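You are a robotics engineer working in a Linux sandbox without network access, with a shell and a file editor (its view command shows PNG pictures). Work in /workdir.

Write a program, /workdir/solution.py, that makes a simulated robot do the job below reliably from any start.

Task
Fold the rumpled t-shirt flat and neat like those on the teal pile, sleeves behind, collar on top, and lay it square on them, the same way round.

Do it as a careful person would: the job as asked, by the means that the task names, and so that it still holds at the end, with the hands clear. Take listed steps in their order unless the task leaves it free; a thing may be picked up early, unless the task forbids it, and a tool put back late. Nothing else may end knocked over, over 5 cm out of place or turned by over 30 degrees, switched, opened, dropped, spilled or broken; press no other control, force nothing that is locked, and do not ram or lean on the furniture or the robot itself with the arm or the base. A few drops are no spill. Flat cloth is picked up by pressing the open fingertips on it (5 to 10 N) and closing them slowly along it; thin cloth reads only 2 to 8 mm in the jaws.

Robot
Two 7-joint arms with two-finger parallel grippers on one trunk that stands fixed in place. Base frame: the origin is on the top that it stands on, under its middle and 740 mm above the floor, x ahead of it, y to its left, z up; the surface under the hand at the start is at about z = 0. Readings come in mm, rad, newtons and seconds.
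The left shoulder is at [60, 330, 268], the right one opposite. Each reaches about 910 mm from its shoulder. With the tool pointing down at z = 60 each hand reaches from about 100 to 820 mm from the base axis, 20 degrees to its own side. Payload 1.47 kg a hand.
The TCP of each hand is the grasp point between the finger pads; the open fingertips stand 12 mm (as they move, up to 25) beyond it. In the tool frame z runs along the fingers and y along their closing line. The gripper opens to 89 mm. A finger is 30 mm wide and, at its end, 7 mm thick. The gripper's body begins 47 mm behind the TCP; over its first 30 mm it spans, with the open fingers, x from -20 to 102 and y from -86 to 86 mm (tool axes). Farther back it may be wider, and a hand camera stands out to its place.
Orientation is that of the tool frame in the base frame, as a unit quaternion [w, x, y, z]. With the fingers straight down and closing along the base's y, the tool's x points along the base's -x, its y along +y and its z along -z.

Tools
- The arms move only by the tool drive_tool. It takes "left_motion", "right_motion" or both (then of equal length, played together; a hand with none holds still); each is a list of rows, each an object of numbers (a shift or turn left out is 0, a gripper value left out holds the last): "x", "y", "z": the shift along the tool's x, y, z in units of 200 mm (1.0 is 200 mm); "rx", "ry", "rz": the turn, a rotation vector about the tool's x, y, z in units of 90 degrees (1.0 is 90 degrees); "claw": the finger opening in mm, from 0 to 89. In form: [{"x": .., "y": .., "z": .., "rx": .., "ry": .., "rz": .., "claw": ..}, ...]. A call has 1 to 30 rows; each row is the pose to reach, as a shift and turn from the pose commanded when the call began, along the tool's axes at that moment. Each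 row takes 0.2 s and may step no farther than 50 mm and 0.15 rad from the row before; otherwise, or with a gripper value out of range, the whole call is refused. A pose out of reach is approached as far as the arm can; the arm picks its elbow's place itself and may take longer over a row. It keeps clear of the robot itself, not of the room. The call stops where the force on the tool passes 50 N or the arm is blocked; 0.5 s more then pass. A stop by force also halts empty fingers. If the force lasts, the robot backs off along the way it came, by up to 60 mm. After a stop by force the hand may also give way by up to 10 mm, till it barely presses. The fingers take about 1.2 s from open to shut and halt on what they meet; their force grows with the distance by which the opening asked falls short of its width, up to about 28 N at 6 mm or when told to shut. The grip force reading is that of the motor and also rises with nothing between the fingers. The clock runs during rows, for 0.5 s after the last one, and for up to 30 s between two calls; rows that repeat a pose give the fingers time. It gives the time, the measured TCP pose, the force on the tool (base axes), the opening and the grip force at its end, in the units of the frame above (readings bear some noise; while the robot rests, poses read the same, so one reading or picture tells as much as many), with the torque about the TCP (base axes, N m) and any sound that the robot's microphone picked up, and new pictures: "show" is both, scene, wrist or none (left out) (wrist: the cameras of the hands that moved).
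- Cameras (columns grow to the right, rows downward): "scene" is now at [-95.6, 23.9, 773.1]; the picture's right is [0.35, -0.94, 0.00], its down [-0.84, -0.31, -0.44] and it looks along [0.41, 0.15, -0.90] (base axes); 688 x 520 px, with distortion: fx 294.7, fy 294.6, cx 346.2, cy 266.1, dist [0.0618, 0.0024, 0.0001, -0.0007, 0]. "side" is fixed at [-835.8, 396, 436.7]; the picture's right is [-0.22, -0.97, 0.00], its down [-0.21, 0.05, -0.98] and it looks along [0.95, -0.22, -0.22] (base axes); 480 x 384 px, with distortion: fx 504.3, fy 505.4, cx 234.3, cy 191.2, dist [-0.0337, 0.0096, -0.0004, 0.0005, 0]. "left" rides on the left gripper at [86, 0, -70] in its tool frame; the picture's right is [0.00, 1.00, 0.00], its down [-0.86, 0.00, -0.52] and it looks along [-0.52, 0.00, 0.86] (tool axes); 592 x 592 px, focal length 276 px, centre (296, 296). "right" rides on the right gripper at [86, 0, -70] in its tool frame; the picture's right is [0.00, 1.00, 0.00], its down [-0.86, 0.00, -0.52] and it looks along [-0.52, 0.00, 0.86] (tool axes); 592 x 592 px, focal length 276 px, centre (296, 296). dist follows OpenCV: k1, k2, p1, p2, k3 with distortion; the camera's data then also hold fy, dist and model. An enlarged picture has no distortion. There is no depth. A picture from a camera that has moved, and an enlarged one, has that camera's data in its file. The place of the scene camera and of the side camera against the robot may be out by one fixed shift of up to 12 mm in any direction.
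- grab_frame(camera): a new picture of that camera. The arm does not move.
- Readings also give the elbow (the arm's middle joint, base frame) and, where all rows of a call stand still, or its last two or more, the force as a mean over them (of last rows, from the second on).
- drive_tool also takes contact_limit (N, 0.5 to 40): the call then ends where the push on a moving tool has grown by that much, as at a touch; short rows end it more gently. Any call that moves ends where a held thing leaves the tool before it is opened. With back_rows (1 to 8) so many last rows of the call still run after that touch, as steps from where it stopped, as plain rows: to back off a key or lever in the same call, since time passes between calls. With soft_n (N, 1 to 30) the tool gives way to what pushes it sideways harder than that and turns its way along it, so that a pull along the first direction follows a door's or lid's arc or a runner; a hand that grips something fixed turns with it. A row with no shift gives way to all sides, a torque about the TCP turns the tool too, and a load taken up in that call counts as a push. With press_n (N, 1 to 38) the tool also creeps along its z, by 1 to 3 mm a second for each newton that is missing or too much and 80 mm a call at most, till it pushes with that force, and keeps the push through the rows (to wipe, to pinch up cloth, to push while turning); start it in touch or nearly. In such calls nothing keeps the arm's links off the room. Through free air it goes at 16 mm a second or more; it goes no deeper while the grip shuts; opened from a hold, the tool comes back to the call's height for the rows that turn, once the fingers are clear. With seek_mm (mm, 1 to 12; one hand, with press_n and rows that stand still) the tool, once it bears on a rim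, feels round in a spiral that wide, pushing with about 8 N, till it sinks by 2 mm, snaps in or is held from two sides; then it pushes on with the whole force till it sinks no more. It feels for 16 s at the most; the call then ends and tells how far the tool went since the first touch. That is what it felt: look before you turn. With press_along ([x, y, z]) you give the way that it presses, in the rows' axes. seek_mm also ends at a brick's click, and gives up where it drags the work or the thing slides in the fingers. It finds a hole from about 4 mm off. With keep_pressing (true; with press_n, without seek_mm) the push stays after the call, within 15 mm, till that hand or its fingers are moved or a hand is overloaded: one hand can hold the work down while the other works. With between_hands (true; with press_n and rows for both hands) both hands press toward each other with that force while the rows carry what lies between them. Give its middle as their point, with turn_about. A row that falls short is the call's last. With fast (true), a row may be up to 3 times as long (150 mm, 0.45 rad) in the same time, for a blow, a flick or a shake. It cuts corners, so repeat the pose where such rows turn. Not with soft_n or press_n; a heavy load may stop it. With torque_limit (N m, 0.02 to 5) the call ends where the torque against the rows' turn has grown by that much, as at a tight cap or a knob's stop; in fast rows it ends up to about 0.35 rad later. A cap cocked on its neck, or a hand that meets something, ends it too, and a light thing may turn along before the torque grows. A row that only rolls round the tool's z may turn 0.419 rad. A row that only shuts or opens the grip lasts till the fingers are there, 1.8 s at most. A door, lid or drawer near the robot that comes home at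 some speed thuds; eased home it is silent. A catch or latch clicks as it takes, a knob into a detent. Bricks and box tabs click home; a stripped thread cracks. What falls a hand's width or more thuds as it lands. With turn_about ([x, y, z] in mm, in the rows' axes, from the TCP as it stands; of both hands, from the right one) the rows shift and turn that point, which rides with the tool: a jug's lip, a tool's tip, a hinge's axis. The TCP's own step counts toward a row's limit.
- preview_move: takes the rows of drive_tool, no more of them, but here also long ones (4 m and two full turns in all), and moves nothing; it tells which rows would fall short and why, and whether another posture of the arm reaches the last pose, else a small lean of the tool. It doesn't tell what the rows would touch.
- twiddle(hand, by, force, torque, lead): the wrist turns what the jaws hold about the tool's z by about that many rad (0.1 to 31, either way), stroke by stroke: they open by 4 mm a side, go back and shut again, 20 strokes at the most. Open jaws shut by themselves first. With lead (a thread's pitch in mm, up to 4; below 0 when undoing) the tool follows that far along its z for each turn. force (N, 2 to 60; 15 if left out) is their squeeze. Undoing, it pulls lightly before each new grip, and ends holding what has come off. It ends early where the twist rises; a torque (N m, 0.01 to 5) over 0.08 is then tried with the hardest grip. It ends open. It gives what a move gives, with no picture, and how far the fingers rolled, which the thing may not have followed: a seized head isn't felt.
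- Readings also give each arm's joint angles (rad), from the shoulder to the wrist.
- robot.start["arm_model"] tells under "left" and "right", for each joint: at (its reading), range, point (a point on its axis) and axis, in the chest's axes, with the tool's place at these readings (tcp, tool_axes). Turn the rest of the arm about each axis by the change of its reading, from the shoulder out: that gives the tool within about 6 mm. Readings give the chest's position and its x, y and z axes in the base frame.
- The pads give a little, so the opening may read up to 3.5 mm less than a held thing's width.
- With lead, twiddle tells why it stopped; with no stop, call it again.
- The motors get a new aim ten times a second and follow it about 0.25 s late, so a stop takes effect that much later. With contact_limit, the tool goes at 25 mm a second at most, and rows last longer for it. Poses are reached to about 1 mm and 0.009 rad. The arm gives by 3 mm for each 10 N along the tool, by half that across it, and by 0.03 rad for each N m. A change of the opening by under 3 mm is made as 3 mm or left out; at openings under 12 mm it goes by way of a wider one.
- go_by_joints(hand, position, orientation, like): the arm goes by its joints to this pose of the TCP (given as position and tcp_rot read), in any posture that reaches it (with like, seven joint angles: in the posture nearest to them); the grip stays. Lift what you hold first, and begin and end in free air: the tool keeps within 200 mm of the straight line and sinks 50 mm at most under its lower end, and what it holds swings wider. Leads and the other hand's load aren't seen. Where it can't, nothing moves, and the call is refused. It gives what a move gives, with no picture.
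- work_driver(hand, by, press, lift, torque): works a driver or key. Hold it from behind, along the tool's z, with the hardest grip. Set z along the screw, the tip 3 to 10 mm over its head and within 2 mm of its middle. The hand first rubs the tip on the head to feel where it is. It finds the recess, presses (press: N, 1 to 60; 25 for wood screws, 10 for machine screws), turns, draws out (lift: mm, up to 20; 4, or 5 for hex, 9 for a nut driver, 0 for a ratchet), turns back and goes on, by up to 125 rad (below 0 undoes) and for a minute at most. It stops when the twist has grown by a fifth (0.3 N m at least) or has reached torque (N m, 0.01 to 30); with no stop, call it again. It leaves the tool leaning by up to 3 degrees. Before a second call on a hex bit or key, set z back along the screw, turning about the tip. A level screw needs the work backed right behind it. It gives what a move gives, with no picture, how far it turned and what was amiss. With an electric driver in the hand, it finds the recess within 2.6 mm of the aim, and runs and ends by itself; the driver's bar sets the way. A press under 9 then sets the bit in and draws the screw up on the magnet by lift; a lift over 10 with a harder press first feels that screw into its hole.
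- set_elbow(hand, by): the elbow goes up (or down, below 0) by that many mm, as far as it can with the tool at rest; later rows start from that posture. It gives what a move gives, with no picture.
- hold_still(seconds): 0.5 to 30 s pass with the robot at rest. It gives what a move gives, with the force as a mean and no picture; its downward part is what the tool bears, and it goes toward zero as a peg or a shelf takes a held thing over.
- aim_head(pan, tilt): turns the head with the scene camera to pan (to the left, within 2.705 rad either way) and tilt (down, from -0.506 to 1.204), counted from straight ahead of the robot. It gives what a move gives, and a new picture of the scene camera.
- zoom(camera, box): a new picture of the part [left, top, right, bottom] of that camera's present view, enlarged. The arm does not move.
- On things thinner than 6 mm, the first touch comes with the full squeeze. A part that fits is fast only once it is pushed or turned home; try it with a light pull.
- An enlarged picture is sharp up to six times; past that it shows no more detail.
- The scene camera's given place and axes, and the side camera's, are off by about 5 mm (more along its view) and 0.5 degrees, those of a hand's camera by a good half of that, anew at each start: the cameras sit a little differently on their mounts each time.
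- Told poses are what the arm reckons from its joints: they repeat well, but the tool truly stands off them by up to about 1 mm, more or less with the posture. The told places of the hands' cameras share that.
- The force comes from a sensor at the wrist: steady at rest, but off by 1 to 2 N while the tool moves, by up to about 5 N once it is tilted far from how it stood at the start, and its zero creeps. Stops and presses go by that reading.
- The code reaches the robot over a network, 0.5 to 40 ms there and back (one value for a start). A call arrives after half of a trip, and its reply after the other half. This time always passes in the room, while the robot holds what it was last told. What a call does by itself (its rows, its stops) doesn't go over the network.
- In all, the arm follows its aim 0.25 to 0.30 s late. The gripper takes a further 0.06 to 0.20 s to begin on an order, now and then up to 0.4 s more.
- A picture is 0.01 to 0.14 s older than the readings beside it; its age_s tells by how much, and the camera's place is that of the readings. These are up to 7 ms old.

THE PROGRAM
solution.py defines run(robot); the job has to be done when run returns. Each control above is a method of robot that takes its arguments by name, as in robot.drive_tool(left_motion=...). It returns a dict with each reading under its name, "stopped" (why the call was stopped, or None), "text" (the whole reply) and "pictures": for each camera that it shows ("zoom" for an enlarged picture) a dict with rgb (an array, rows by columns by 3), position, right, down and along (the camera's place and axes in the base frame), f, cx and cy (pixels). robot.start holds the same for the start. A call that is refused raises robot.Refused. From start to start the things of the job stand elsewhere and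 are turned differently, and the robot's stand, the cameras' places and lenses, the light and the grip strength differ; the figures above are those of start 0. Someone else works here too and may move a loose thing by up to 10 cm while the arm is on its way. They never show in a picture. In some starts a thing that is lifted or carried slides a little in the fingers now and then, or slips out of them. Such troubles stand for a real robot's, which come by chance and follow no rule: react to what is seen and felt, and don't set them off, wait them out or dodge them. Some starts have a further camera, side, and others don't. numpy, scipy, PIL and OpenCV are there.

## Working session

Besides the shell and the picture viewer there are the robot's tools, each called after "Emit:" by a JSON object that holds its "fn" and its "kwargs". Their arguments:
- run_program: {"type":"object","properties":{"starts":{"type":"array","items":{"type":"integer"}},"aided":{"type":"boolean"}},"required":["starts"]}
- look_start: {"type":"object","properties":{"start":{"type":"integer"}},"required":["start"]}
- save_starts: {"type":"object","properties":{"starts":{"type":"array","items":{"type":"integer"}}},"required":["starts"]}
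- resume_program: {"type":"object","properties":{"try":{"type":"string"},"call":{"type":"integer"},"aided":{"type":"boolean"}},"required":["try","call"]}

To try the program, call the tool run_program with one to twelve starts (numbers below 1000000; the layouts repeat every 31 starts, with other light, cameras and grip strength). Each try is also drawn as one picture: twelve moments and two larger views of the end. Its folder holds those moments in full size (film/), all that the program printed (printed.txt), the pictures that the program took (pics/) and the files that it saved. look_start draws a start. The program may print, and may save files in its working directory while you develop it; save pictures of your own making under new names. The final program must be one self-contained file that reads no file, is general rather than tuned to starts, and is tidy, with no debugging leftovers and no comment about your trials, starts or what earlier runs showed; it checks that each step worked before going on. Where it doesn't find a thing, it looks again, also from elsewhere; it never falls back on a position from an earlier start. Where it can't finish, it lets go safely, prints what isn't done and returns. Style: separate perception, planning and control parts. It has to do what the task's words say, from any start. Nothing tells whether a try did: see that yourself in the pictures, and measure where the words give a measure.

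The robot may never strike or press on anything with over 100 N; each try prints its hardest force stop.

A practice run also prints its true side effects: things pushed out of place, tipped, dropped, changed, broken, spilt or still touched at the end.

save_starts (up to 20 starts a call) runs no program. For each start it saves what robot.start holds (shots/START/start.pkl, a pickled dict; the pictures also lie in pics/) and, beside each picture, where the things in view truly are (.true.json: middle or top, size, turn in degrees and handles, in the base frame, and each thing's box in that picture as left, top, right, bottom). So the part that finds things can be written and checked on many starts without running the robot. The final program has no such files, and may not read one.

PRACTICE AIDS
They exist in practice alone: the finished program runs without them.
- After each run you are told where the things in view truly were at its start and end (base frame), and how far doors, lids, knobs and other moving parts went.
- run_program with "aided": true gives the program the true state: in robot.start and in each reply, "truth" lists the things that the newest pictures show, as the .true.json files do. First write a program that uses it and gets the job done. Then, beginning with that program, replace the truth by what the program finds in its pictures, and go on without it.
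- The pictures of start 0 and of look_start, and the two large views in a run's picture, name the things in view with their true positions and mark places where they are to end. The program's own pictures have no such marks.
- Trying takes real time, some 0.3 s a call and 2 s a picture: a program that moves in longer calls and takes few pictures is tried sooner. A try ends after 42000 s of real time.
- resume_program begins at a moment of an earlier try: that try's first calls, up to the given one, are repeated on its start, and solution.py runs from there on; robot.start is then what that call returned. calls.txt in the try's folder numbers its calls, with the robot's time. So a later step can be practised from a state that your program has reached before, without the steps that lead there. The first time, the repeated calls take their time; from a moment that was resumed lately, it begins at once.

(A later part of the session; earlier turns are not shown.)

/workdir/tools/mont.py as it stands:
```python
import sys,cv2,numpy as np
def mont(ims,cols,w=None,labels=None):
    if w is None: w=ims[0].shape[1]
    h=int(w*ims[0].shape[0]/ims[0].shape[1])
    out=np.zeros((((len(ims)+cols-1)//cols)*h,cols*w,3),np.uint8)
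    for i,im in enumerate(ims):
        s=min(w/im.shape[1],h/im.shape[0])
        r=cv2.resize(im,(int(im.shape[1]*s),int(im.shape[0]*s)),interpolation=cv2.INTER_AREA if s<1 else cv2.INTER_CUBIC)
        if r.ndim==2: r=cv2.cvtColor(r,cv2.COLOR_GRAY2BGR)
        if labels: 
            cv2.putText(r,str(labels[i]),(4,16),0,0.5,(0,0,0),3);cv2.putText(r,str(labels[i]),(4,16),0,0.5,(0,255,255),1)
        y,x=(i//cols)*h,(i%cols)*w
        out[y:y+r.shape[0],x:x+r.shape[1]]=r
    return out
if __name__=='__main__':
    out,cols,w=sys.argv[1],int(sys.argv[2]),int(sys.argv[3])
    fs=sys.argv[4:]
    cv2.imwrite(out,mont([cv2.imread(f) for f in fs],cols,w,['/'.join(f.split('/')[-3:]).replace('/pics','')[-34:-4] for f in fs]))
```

```bash
cd /workdir; for s in 11 42 104 1; do echo == $s; cut -c1-220 runs/007_start$s/log.txt; done; grep -h "spread" runs/007_*/log.txt | cut -c1-40
```

```text
== 11
   truth {'centre': [319.0, 130.0, 26.0], 'corners': [[236.0, 237.0, 7.0], [267.0, 28.0, 8.0], [422.0, 76.0, 5.0], [394.0, 197.0, 31.0]], 'top_z': 73.0, 'own_corners': [[302.0, 140.0, 1.0], [326.0, 77.0, 1.0], [341.0, 38
[ready] t=8.0 real=22 L[339.2, 130.1, 159.8] o88.8 F[0.2, -0.2, -0.1] R[330.2, -300.0, 300.2] o88.8 F[-0.6, 1.0, 0.6]
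[shut] t=11.2 real=238 L[338.2, 129.8, 46.0] o7.5 F[-0.7, 0.0, 2.9] R[330.2, -300.0, 300.2] o88.8 F[-0.6, 0.9, 0.6]
[lift] t=13.9 real=448 L[328.4, -0.1, 519.4] o7.2 F[0.4, -0.1, -0.9] R[330.2, -300.0, 300.3] o88.8 F[-0.7, 1.1, 0.7]
   T [[330.0, -13.0, 258.0], [367.0, -35.0, 259.0], [373.0, -34.0, 456.0], [295.0, -50.0, 287.0]] neck [367.0, -106.0, 442.0] open 0.15 top 533.0
lowest 0 [330. -13. 258.]
[caught] t=19.6 real=779 L[328.8, 0.5, 519.3] o7.2 F[0.4, 0.0, 0.1] R[330.5, -8.7, 268.2] o4.8 F[-0.8, 0.7, 0.7]
   T [[331.0, 5.0, 255.0], [332.0, 22.0, 248.0], [372.0, -32.0, 455.0], [316.0, -29.0, 294.0]] neck [370.0, -99.0, 438.0] open 0.14 top 533.0
[level] t=21.1 real=874 L[329.2, 100.6, 432.9] o7.2 F[0.1, -0.7, 0.6] R[330.2, -100.1, 433.2] o4.8 F[-0.6, 1.3, 0.0]
   T [[330.0, -92.0, 416.0], [327.0, -79.0, 404.0], [362.0, 30.0, 428.0], [285.0, -4.0, 221.0]] neck [334.0, -51.0, 457.0] open 0.13 top 481.0
[released] t=23.2 real=969 L[329.6, 100.0, 433.0] o79.5 F[-0.1, -0.2, 0.4] R[330.8, -100.5, 433.4] o4.8 F[-0.6, 0.6, -0.1]
[hung] t=26.0 real=1061 L[329.9, 260.3, 161.1] o79.5 F[0.1, 0.1, 0.4] R[329.9, -30.5, 700.6] o4.8 F[-0.6, 0.4, 0.0]
   T [[330.0, -22.0, 683.0], [328.0, -9.0, 671.0], [263.0, 42.0, 450.0], [277.0, 56.0, 400.0]] neck [326.0, 30.0, 343.0] open 0.1 top 727.0
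lowest 3 [277.  56. 400.]
  stopped: stopped in row 6 (left hand): the arm was blocked (upper arm on something outside); the commanded pose is now the measured one
  stopped: stopped in row 2 (left hand): the arm was blocked (upper arm on something outside); the commanded pose is now the measured one
[caught] t=31.4 real=1205 L[301.2, 177.5, 318.5] o0.0 F[0.1, 0.1, 0.4] R[329.9, -30.5, 700.6] o4.8 F[-0.5, 0.5, -0.2]
   T [[330.0, -22.0, 683.0], [328.0, -9.0, 671.0], [264.0, 38.0, 449.0], [280.0, 51.0, 399.0]] neck [326.0, 26.0, 343.0] open 0.1 top 727.0
[level] t=33.3 real=1265 L[328.1, 174.7, 549.5] o0.0 F[0.2, 0.0, 0.3] R[329.5, -174.1, 549.0] o4.8 F[-0.6, 0.2, 0.0]
   T [[330.0, -166.0, 532.0], [328.0, -153.0, 519.0], [260.0, -105.0, 298.0], [281.0, -95.0, 247.0]] neck [324.0, -127.0, 192.0] open 0.11 top 576.0
[spread] t=35.1 real=1317 L[380.1, 250.3, 479.3] o0.0 F[0.3, 0.1, -0.1] R[380.2, -250.0, 480.0] o4.8 F[-0.4, 0.0, -0.2]
   T [[380.0, -250.0, 461.0], [379.0, -244.0, 444.0], [314.0, -196.0, 209.0], [329.0, -189.0, 161.0]] neck [379.0, -212.0, 104.0] open 0.1 top 500.0
== 42
   truth {'centre': [319.0, 130.0, 26.0], 'corners': [[236.0, 237.0, 7.0], [267.0, 28.0, 8.0], [422.0, 76.0, 5.0], [394.0, 197.0, 31.0]], 'top_z': 73.0, 'own_corners': [[302.0, 140.0, 1.0], [326.0, 77.0, 1.0], [341.0, 38
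[ready] t=8.0 real=24 L[339.1, 129.6, 160.5] o88.8 F[0.0, 0.2, 0.2] R[330.4, -300.0, 300.0] o88.8 F[-0.6, 0.1, -1.1]
[shut] t=11.5 real=235 L[358.8, 180.4, 44.9] o6.4 F[-0.4, -0.2, 1.6] R[330.4, -300.0, 300.0] o88.8 F[-0.5, -0.2, -1.0]
[lift] t=14.2 real=412 L[330.4, -0.4, 520.0] o6.4 F[0.0, -0.2, -0.5] R[330.4, -299.9, 300.1] o88.8 F[-0.6, -0.3, -0.9]
   T [[323.0, -23.0, 322.0], [346.0, -40.0, 322.0], [341.0, -64.0, 265.0], [279.0, -37.0, 285.0]] neck [338.0, -135.0, 364.0] open 0.13 top 524.0
lowest 2 [341. -64. 265.]
[caught] t=22.4 real=828 L[330.4, 0.1, 519.8] o6.4 F[0.0, -0.3, -0.7] R[341.0, -60.0, 274.2] o2.8 F[-0.8, -0.4, -1.1]
   T [[323.0, -10.0, 321.0], [348.0, -21.0, 322.0], [341.0, -45.0, 263.0], [273.0, -31.0, 285.0]] neck [334.0, -110.0, 352.0] open 0.13 top 523.0
[level] t=23.8 real=907 L[329.6, 101.1, 437.1] o6.4 F[-0.3, -0.3, 0.4] R[330.3, -102.7, 436.6] o2.8 F[-0.4, -0.1, -1.2]
   T [[324.0, 68.0, 238.0], [356.0, 15.0, 255.0], [331.0, -93.0, 421.0], [312.0, -97.0, 322.0]] neck [310.0, -63.0, 471.0] open 0.15 top 482.0
[released] t=25.6 real=985 L[329.7, 101.0, 436.9] o80.0 F[-0.1, 0.0, 0.3] R[330.3, -102.3, 437.1] o2.8 F[-0.7, -0.1, -1.4]
[hung] t=27.7 real=1055 L[330.6, 260.1, 159.9] o80.0 F[-0.3, 0.1, 0.5] R[331.4, -29.6, 700.6] o2.8 F[-0.5, -0.1, -1.3]
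   T [[308.0, -3.0, 236.0], [366.0, -19.0, 396.0], [332.0, -20.0, 685.0], [339.0, 37.0, 300.0]] neck [268.0, 16.0, 546.0] open 0.09 top 730.0
lowest 0 [308.  -3. 236.]
[caught] t=33.4 real=1227 L[307.7, -6.3, 244.8] o2.8 F[-0.4, 0.4, 0.2] R[331.2, -29.6, 700.4] o2.8 F[-0.8, -0.3, -1.4]
   T [[308.0, -19.0, 233.0], [362.0, -34.0, 396.0], [332.0, -20.0, 685.0], [348.0, 21.0, 300.0]] neck [270.0, 18.0, 545.0] open 0.09 top 730.0
[level] t=35.6 real=1305 L[331.8, 183.2, 512.7] o2.8 F[-0.1, -0.2, 0.1] R[330.0, -183.2, 512.4] o2.8 F[-0.6, -0.2, -0.9]
   T [[332.0, 175.0, 498.0], [350.0, 59.0, 293.0], [330.0, -173.0, 497.0], [376.0, 174.0, 345.0]] neck [308.0, -5.0, 453.0] open 0.23 top 546.0
[spread] t=37.9 real=1371 L[380.0, 249.4, 480.2] o2.8 F[-0.4, -0.4, -0.3] R[380.0, -249.9, 479.6] o2.8 F[-0.5, 0.3, -0.7]
   T [[380.0, 248.0, 463.0], [380.0, 42.0, 286.0], [381.0, -247.0, 461.0], [400.0, 112.0, 225.0]] neck [396.0, -130.0, 319.0] open 0.16 top 508.0
== 104
   truth {'centre': [319.0, 130.0, 26.0], 'corners': [[236.0, 237.0, 7.0], [267.0, 28.0, 8.0], [422.0, 76.0, 5.0], [394.0, 197.0, 31.0]], 'top_z': 73.0, 'own_corners': [[302.0, 140.0, 1.0], [326.0, 77.0, 1.0], [341.0, 38
[ready] t=8.2 real=24 L[338.6, 130.4, 159.8] o88.9 F[0.1, -0.1, 0.2] R[330.2, -300.3, 299.8] o88.9 F[0.4, 1.8, 0.0]
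[shut] t=11.3 real=171 L[370.0, 89.0, 45.5] o0.0 F[0.1, 0.0, 0.1] R[330.2, -300.3, 299.8] o88.9 F[0.4, 1.8, 0.0]
[lift] t=14.1 real=242 L[330.5, 0.6, 520.5] o0.0 F[0.1, 0.0, -0.2] R[330.2, -300.3, 299.8] o88.9 F[0.4, 1.8, 0.1]
   T [[302.0, 140.0, 1.0], [327.0, 74.0, 1.0], [343.0, 34.0, 4.0], [265.0, 214.0, 1.0]] neck [302.0, 9.0, 2.0] open 0.24 top 62.0
lowest 0 [302. 140.   1.]
  stopped: stopped in row 11 (right hand): the force on the tool passed its limit at 50 N (the readings are from after the stop); the commanded pose is now the measured one
  stopped: stopped in row 2 (right hand): the force on the tool passed its limit at 50 N (the readings are from after the stop); the commanded pose is now the measured one
[caught] t=23.5 real=608 L[330.8, 0.8, 519.9] o0.0 F[0.2, -0.3, 0.0] R[307.8, 53.6, 58.5] o5.2 F[0.4, 1.9, 0.3]
   T [[302.0, 140.0, 1.0], [327.0, 74.0, 1.0], [343.0, 34.0, 3.0], [265.0, 214.0, 1.0]] neck [306.0, 5.0, 2.0] open 0.24 top 63.0
[level] t=25.9 real=695 L[329.3, 186.5, 328.7] o0.0 F[0.1, -0.1, -0.1] R[330.0, -186.9, 329.2] o5.2 F[0.6, 1.4, -0.4]
   T [[297.0, -165.0, 2.0], [345.0, -187.0, 2.0], [356.0, -211.0, 93.0], [244.0, -150.0, 129.0]] neck [302.0, -267.0, 301.0] open 0.13 top 330.0
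[released] t=27.9 real=762 L[329.5, 186.6, 329.3] o79.4 F[0.0, -0.2, 0.0] R[329.6, -186.5, 328.8] o5.2 F[0.5, 1.6, -0.7]
[hung] t=30.2 real=840 L[330.1, 260.0, 159.7] o79.4 F[0.1, -0.1, -0.2] R[330.2, -30.7, 700.4] o5.2 F[0.4, 1.6, -0.2]
   T [[323.0, 34.0, 356.0], [338.0, -13.0, 352.0], [352.0, -55.0, 463.0], [253.0, 20.0, 499.0]] neck [305.0, -112.0, 673.0] open 0.14 top 702.0
lowest 1 [338. -13. 352.]
[caught] t=40.4 real=1159 L[337.7, -17.8, 361.6] o3.8 F[0.1, -0.2, -0.2] R[330.0, -30.6, 700.4] o5.2 F[0.6, 1.4, -0.6]
   T [[338.0, 0.0, 352.0], [335.0, -54.0, 357.0], [346.0, -68.0, 466.0], [253.0, 19.0, 499.0]] neck [305.0, -112.0, 673.0] open 0.12 top 701.0
[level] t=42.2 real=1228 L[329.3, 135.7, 570.3] o3.8 F[0.2, -0.5, -0.7] R[329.1, -136.0, 571.2] o5.2 F[0.4, 1.5, 0.0]
   T [[330.0, 156.0, 568.0], [321.0, 109.0, 557.0], [341.0, -150.0, 329.0], [264.0, -38.0, 377.0]] neck [293.0, -208.0, 535.0] open 0.22 top 615.0
   ! stopped in row 4 (right hand): the held thing left the tool; the commanded pose is now the measured one
  stopped: stopped in row 4 (right hand): the held thing left the tool; the commanded pose is now the measured one
[spread] t=43.7 real=1280 L[380.8, 250.5, 479.5] o3.5 F[0.0, 0.2, -0.4] R[380.9, -249.6, 479.9] o0.0 F[0.4, 0.8, 0.2]
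   T [[384.0, 229.0, 493.0], [370.0, 242.0, 452.0], [396.0, 464.0, 188.0], [353.0, 399.0, 194.0]] neck [349.0, 390.0, 72.0] open 0.17 top 494.0
== 1
   truth {'centre': [169.0, -30.0, 26.0], 'corners': [[240.0, 59.0, 8.0], [78.0, 43.0, 5.0], [82.0, -81.0, 31.0], [230.0, -145.0, 2.0]], 'top_z': 73.0, 'own_corners': [[183.0, -43.0, 1.0], [172.0, 23.0, 1.0], [165.0, 64.
[ready] t=12.4 real=37 L[329.4, 300.3, 300.1] o88.7 F[0.4, 0.2, -1.5] R[188.6, -30.2, 160.0] o88.7 F[0.1, 0.3, 0.0]
[shut] t=15.4 real=301 L[329.4, 300.3, 300.2] o88.7 F[0.4, 0.2, -1.5] R[188.6, -29.0, 45.7] o9.2 F[-0.4, 0.1, 2.5]
[lift] t=18.4 real=502 L[329.4, 300.3, 300.1] o88.7 F[0.4, 0.3, -1.5] R[329.4, 1.7, 519.2] o8.8 F[-0.3, 0.2, -0.4]
   T [[315.0, -56.0, 262.0], [366.0, -30.0, 258.0], [328.0, 56.0, 335.0], [375.0, -51.0, 396.0]] neck [341.0, 104.0, 435.0] open 0.13 top 533.0
lowest 1 [366. -30. 258.]
[caught] t=27.1 real=899 L[366.0, -34.9, 267.6] o2.4 F[0.7, 0.6, -1.2] R[329.2, 1.6, 519.2] o8.8 F[-0.3, 0.1, -0.5]
   T [[303.0, -72.0, 264.0], [370.0, -67.0, 262.0], [321.0, 48.0, 334.0], [378.0, -51.0, 396.0]] neck [343.0, 105.0, 435.0] open 0.13 top 533.0
[level] t=29.0 real=993 L[330.2, 103.9, 432.6] o2.4 F[0.5, 0.1, -1.3] R[329.4, -102.1, 432.8] o8.8 F[-0.3, 0.6, -0.4]
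   T [[327.0, -61.0, 174.0], [333.0, 78.0, 416.0], [287.0, 55.0, 355.0], [367.0, -119.0, 287.0]] neck [321.0, 37.0, 421.0] open 0.15 top 460.0
[released] t=31.1 real=1062 L[330.1, 103.7, 433.0] o2.4 F[0.2, 0.2, -1.5] R[329.6, -101.8, 432.9] o79.6 F[-0.5, 0.2, 0.0]
[hung] t=33.3 real=1105 L[329.5, 30.4, 700.5] o2.4 F[0.8, 0.7, -1.4] R[330.4, -261.2, 160.5] o79.6 F[-0.9, -0.2, 0.2]
   T [[322.0, -90.0, 413.0], [335.0, 3.0, 686.0], [294.0, -72.0, 365.0], [337.0, 50.0, 199.0]] neck [315.0, -47.0, 262.0] open 0.13 top 703.0
lowest 3 [337.  50. 199.]
[caught] t=43.5 real=1326 L[330.2, 30.2, 700.4] o2.4 F[0.7, 0.5, -1.9] R[336.3, 55.5, 209.2] o3.6 F[-1.2, 0.1, -0.2]
   T [[303.0, -78.0, 412.0], [335.0, 3.0, 686.0], [287.0, -45.0, 361.0], [337.0, 85.0, 209.0]] neck [323.0, 6.0, 259.0] open 0.14 top 703.0
[level] t=45.8 real=1387 L[329.3, 197.4, 495.5] o2.4 F[0.5, 0.2, -1.3] R[329.5, -196.5, 494.5] o3.6 F[-0.8, 0.1, -0.6]
   T [[256.0, -33.0, 338.0], [334.0, 170.0, 481.0], [323.0, 105.0, 158.0], [330.0, -169.0, 484.0]] neck [320.0, -110.0, 267.0] open 0.24 top 505.0
[spread] t=48.3 real=1440 L[380.7, 249.2, 480.3] o2.4 F[0.4, -0.2, -0.6] R[380.6, -250.0, 479.1] o3.6 F[-0.5, 0.7, -0.5]
   T [[321.0, -17.0, 332.0], [385.0, 230.0, 455.0], [370.0, 111.0, 151.0], [380.0, -230.0, 458.0]] neck [379.0, -127.0, 250.0] open 0.25 top 477.0
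[spread] t=48.3 real=1440 L[380.7, 249.2
[spread] t=43.7 real=1280 L[380.8, 250.5
[spread] t=44.8 real=1474 L[380.6, 248.6
[spread] t=35.1 real=1317 L[380.1, 250.3
[spread] t=40.4 real=1633 L[381.8, 249.8
[spread] t=45.2 real=1657 L[381.3, 249.9
[spread] t=42.4 real=1758 L[381.7, 239.2
[spread] t=37.9 real=1371 L[380.0, 249.4
[spread] t=42.6 real=1414 L[380.6, 249.5
[spread] t=40.5 real=1551 L[381.0, 249.9
[spread] t=40.0 real=1503 L[379.6, 250.5
[spread] t=41.5 real=1486 L[380.5, 251.5
```

```bash
cd /workdir; ls runs/007_start42/*.png | xargs -n1 basename | tr '\n' ' '; python3 tools/mont.py view/a.png 4 480 runs/007_start42/0*.png | head; python3 tools/mont.py view/b.png 4 480 runs/007_start*/*spread_scene.png
```

```text
001_hang_scene.png 002_hang_right.png 003_hang_left.png 004_precatch_right.png 005_caught_right.png 006_level_scene.png 007_hang_scene.png 008_hang_left.png 009_hang_right.png 010_precatch_left.png 011_caught_left.png 012_level_scene.png 013_level_left.png 014_level_right.png 015_spread_scene.png 016_spread_left.png 017_spread_right.png 018_spread_side.png film.png 
```

View /workdir/view/a.png

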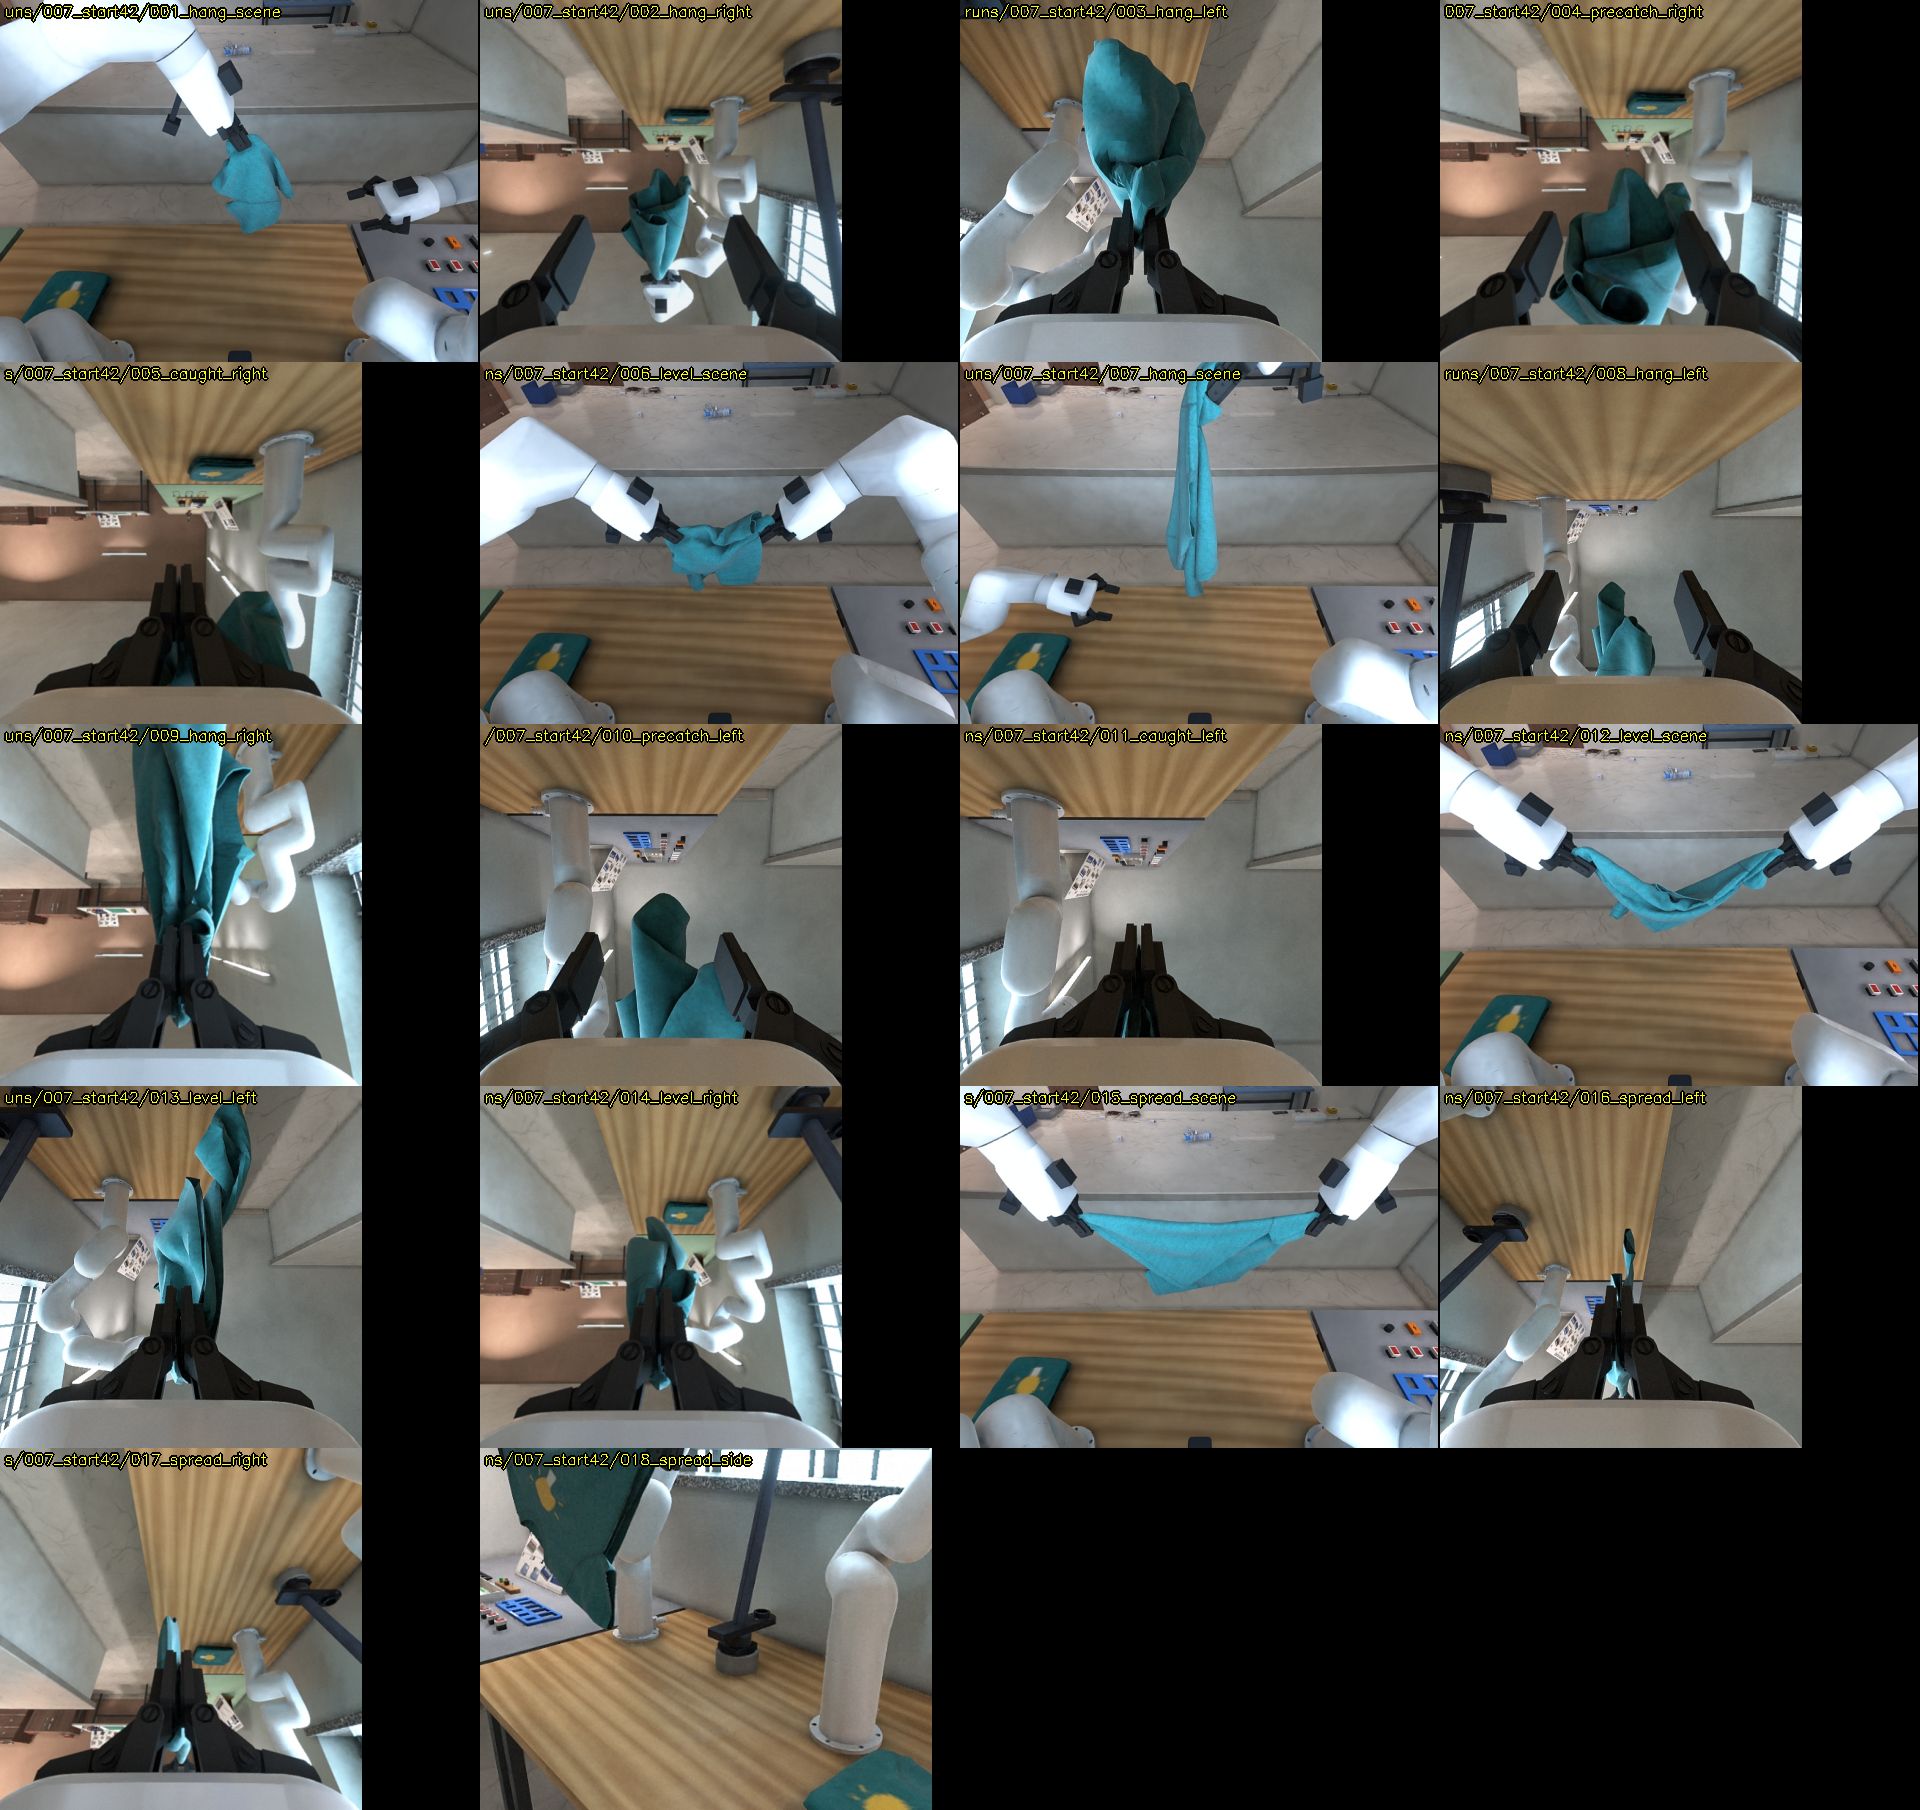

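View /workdir/view/b.png

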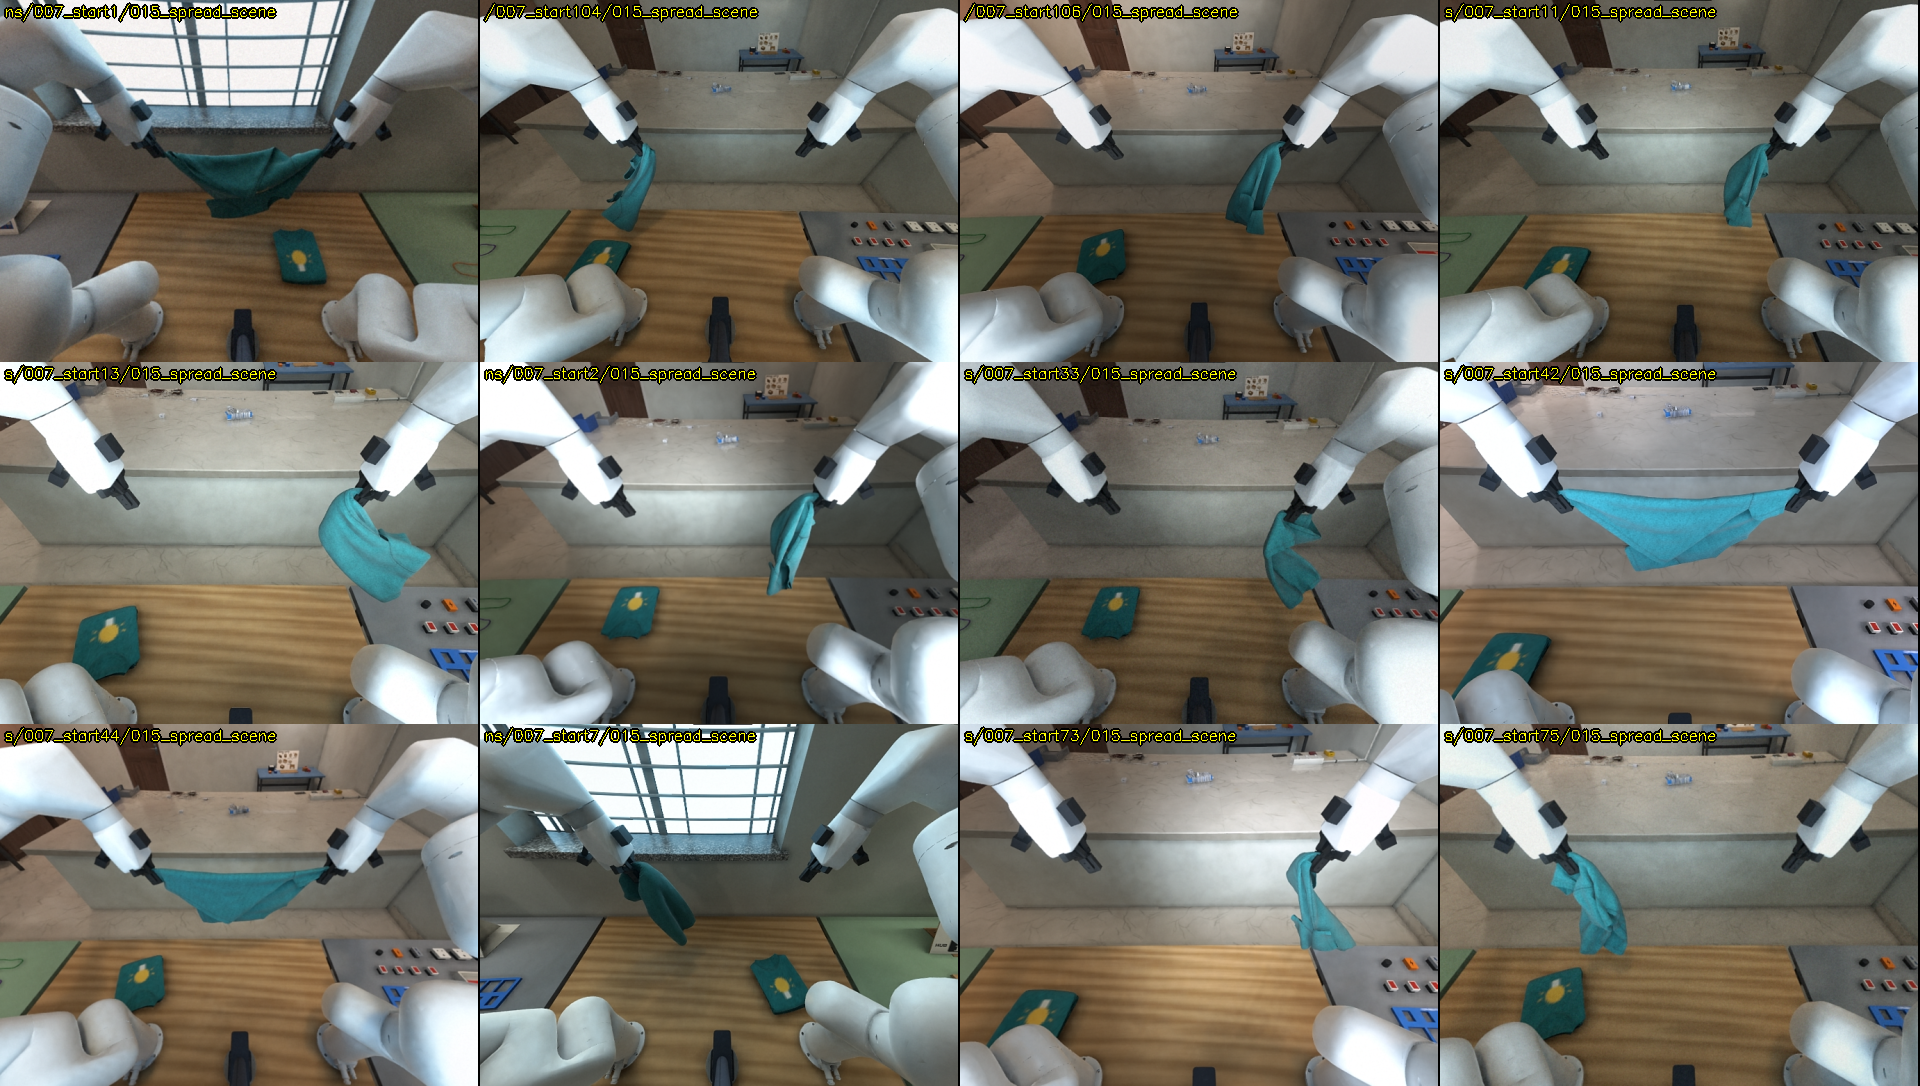

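```bash
cd /workdir; for s in 73 13 44 75 106 2 33 7; do echo == $s; grep -E "stopped:|!|lowest|caught|^\[shut" runs/007_start$s/log.txt | cut -c1-170; done; python3 tools/mont.py view/a.png 4 480 runs/007_start*/002_hang_*.png runs/007_start{11,13,44,1}/008_hang_*.png
```

```text
== 73
[shut] t=11.8 real=224 L[308.6, 80.9, 44.9] o7.2 F[-0.5, 0.1, 0.9] R[330.0, -299.8, 299.7] o88.8 F[0.0, 0.1, -0.1]
lowest 0 [330.  56. 233.]
[caught] t=21.2 real=804 L[329.5, 0.3, 520.6] o7.2 F[0.3, -0.1, -0.4] R[329.9, 60.5, 242.5] o4.5 F[-0.2, 0.0, 0.2]
lowest 3 [264.  24. 406.]
  stopped: stopped in row 6 (left hand): the arm was blocked (upper arm on something outside); the commanded pose is now the measured one
[caught] t=36.4 real=1374 L[263.9, 19.0, 415.7] o3.5 F[0.5, -0.3, 0.5] R[330.3, -31.1, 700.2] o4.5 F[0.0, 0.4, -1.0]
   ! stopped in row 5 (left hand): the held thing left the tool; the commanded pose is now the measured one
  stopped: stopped in row 5 (left hand): the held thing left the tool; the commanded pose is now the measured one
== 13
[shut] t=11.6 real=228 L[288.2, 97.4, 46.2] o8.3 F[-0.8, -0.1, 2.1] R[330.0, -299.9, 299.7] o88.9 F[0.8, -0.8, -0.1]
lowest 0 [329.  -1. 246.]
[caught] t=19.9 real=756 L[329.3, -1.1, 519.1] o8.3 F[-0.1, 0.0, -0.5] R[329.9, 3.3, 256.1] o5.2 F[0.8, -0.8, 0.2]
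lowest 3 [299. -45. 419.]
[caught] t=36.5 real=1497 L[298.7, -50.4, 429.9] o6.8 F[-0.4, 0.4, -0.3] R[330.6, -30.2, 700.5] o5.2 F[0.4, -0.8, -0.8]
   ! stopped in row 5 (left hand): the held thing left the tool; the commanded pose is now the measured one
  stopped: stopped in row 5 (left hand): the held thing left the tool; the commanded pose is now the measured one
== 44
[shut] t=11.7 real=207 L[308.5, 146.8, 45.6] o5.3 F[-0.4, 0.0, 0.7] R[330.5, -299.9, 300.2] o88.8 F[1.9, 1.9, 0.2]
lowest 2 [327. -59. 252.]
[caught] t=22.8 real=759 L[330.3, 1.4, 519.4] o5.3 F[0.1, 0.0, -1.1] R[327.2, -54.4, 262.3] o2.4 F[1.8, 2.0, 0.3]
lowest 0 [308.  -1. 252.]
[caught] t=38.6 real=1294 L[308.3, -3.8, 261.3] o3.1 F[0.2, -0.3, -0.4] R[330.7, -30.1, 700.2] o2.4 F[0.9, 1.3, -0.5]
== 75
[shut] t=11.9 real=213 L[258.4, 47.6, 44.9] o8.1 F[-0.4, -0.1, 0.5] R[330.2, -299.9, 300.2] o88.8 F[0.6, 0.3, 0.2]
lowest 0 [321.  63. 241.]
[caught] t=24.0 real=876 L[330.8, -1.5, 519.5] o8.1 F[0.3, 0.1, -0.9] R[321.0, 68.3, 250.4] o4.4 F[0.6, 0.4, 0.1]
lowest 3 [298. -48. 370.]
[caught] t=38.0 real=1341 L[297.7, -53.8, 379.5] o4.4 F[0.6, 0.4, -0.5] R[329.6, -30.0, 699.9] o4.4 F[0.5, -0.1, -0.5]
   ! stopped in row 4 (right hand): the held thing left the tool; the commanded pose is now the measured one
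  stopped: stopped in row 4 (right hand): the held thing left the tool; the commanded pose is now the measured one
== 106
[shut] t=15.4 real=533 L[319.2, 56.9, 45.5] o7.2 F[-0.5, -0.2, 2.2] R[329.8, -300.2, 300.2] o88.8 F[0.0, -0.6, -0.2]
lowest 0 [333. -17. 196.]
[caught] t=23.8 real=857 L[328.0, -0.8, 519.7] o6.8 F[-0.1, 0.0, -0.9] R[332.7, -12.0, 206.3] o4.8 F[0.1, -0.4, -0.1]
lowest 3 [241. -13. 413.]
  stopped: stopped in row 6 (left hand): the arm was blocked (upper arm on something outside); the commanded pose is now the measured one
[caught] t=40.7 real=1358 L[241.4, -18.2, 422.5] o1.6 F[0.1, 0.2, -0.3] R[330.0, -27.9, 700.6] o4.8 F[0.2, -0.4, -0.9]
== 2
[shut] t=15.7 real=240 L[317.5, 14.9, 45.7] o6.4 F[-1.0, -0.1, 2.3] R[330.5, -300.4, 300.1] o88.8 F[0.0, 0.5, -0.1]
lowest 0 [331.  19. 266.]
[caught] t=24.6 real=765 L[329.5, -0.6, 519.5] o6.4 F[-0.1, -1.0, -0.7] R[331.1, 23.6, 275.8] o6.4 F[0.1, 0.4, 0.4]
lowest 2 [285.  40. 441.]
[caught] t=41.7 real=1552 L[284.6, 35.6, 450.9] o3.2 F[0.8, -2.7, -0.4] R[329.6, -30.6, 700.5] o6.0 F[0.1, 0.3, -0.6]
   ! stopped in row 5 (left hand): the held thing left the tool; the commanded pose is now the measured one
  stopped: stopped in row 5 (left hand): the held thing left the tool; the commanded pose is now the measured one
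== 33
[shut] t=16.1 real=282 L[337.6, 63.3, 45.1] o7.7 F[0.1, 0.4, 2.1] R[329.8, -299.8, 300.3] o88.8 F[-0.1, 0.3, 0.3]
lowest 3 [285. -13. 292.]
  stopped: stopped in row 6 (right hand): the arm was blocked (upper arm on something outside); the commanded pose is now the measured one
  stopped: stopped in row 2 (right hand): the arm was blocked (upper arm on something outside); the commanded pose is now the measured one
[caught] t=26.0 real=839 L[329.7, -1.3, 519.4] o7.2 F[0.0, 0.3, -0.5] R[303.5, -77.0, 330.6] o5.3 F[0.0, 0.5, 0.7]
lowest 3 [313. -19. 635.]
[caught] t=38.2 real=1549 L[322.4, -16.6, 643.5] o26.4 F[9.8, 11.3, -0.8] R[327.4, -33.3, 703.0] o4.8 F[-9.9, -11.1, 6.4]
   ! stopped in row 8 (left hand): the held thing left the tool; the commanded pose is now the measured one
  stopped: stopped in row 8 (left hand): the held thing left the tool; the commanded pose is now the measured one
== 7
[shut] t=12.0 real=295 L[232.4, 123.0, 45.6] o11.2 F[-0.8, 0.3, 3.2] R[329.9, -299.9, 299.9] o88.8 F[-0.6, 0.0, 0.6]
lowest 1 [358. -88. 324.]
[caught] t=24.4 real=1038 L[327.6, 0.8, 519.5] o10.8 F[0.0, -0.1, -0.6] R[358.1, -82.7, 334.2] o6.0 F[-0.2, 0.1, 0.1]
lowest 3 [367. -16. 335.]
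[caught] t=37.0 real=1420 L[366.7, -21.0, 345.0] o7.2 F[-0.1, 0.1, 0.4] R[329.8, -28.9, 700.0] o5.5 F[0.1, 0.2, -1.1]
   ! stopped in row 4 (right hand): the held thing left the tool; the commanded pose is now the measured one
  stopped: stopped in row 4 (right hand): the held thing left the tool; the commanded pose is now the measured one
```

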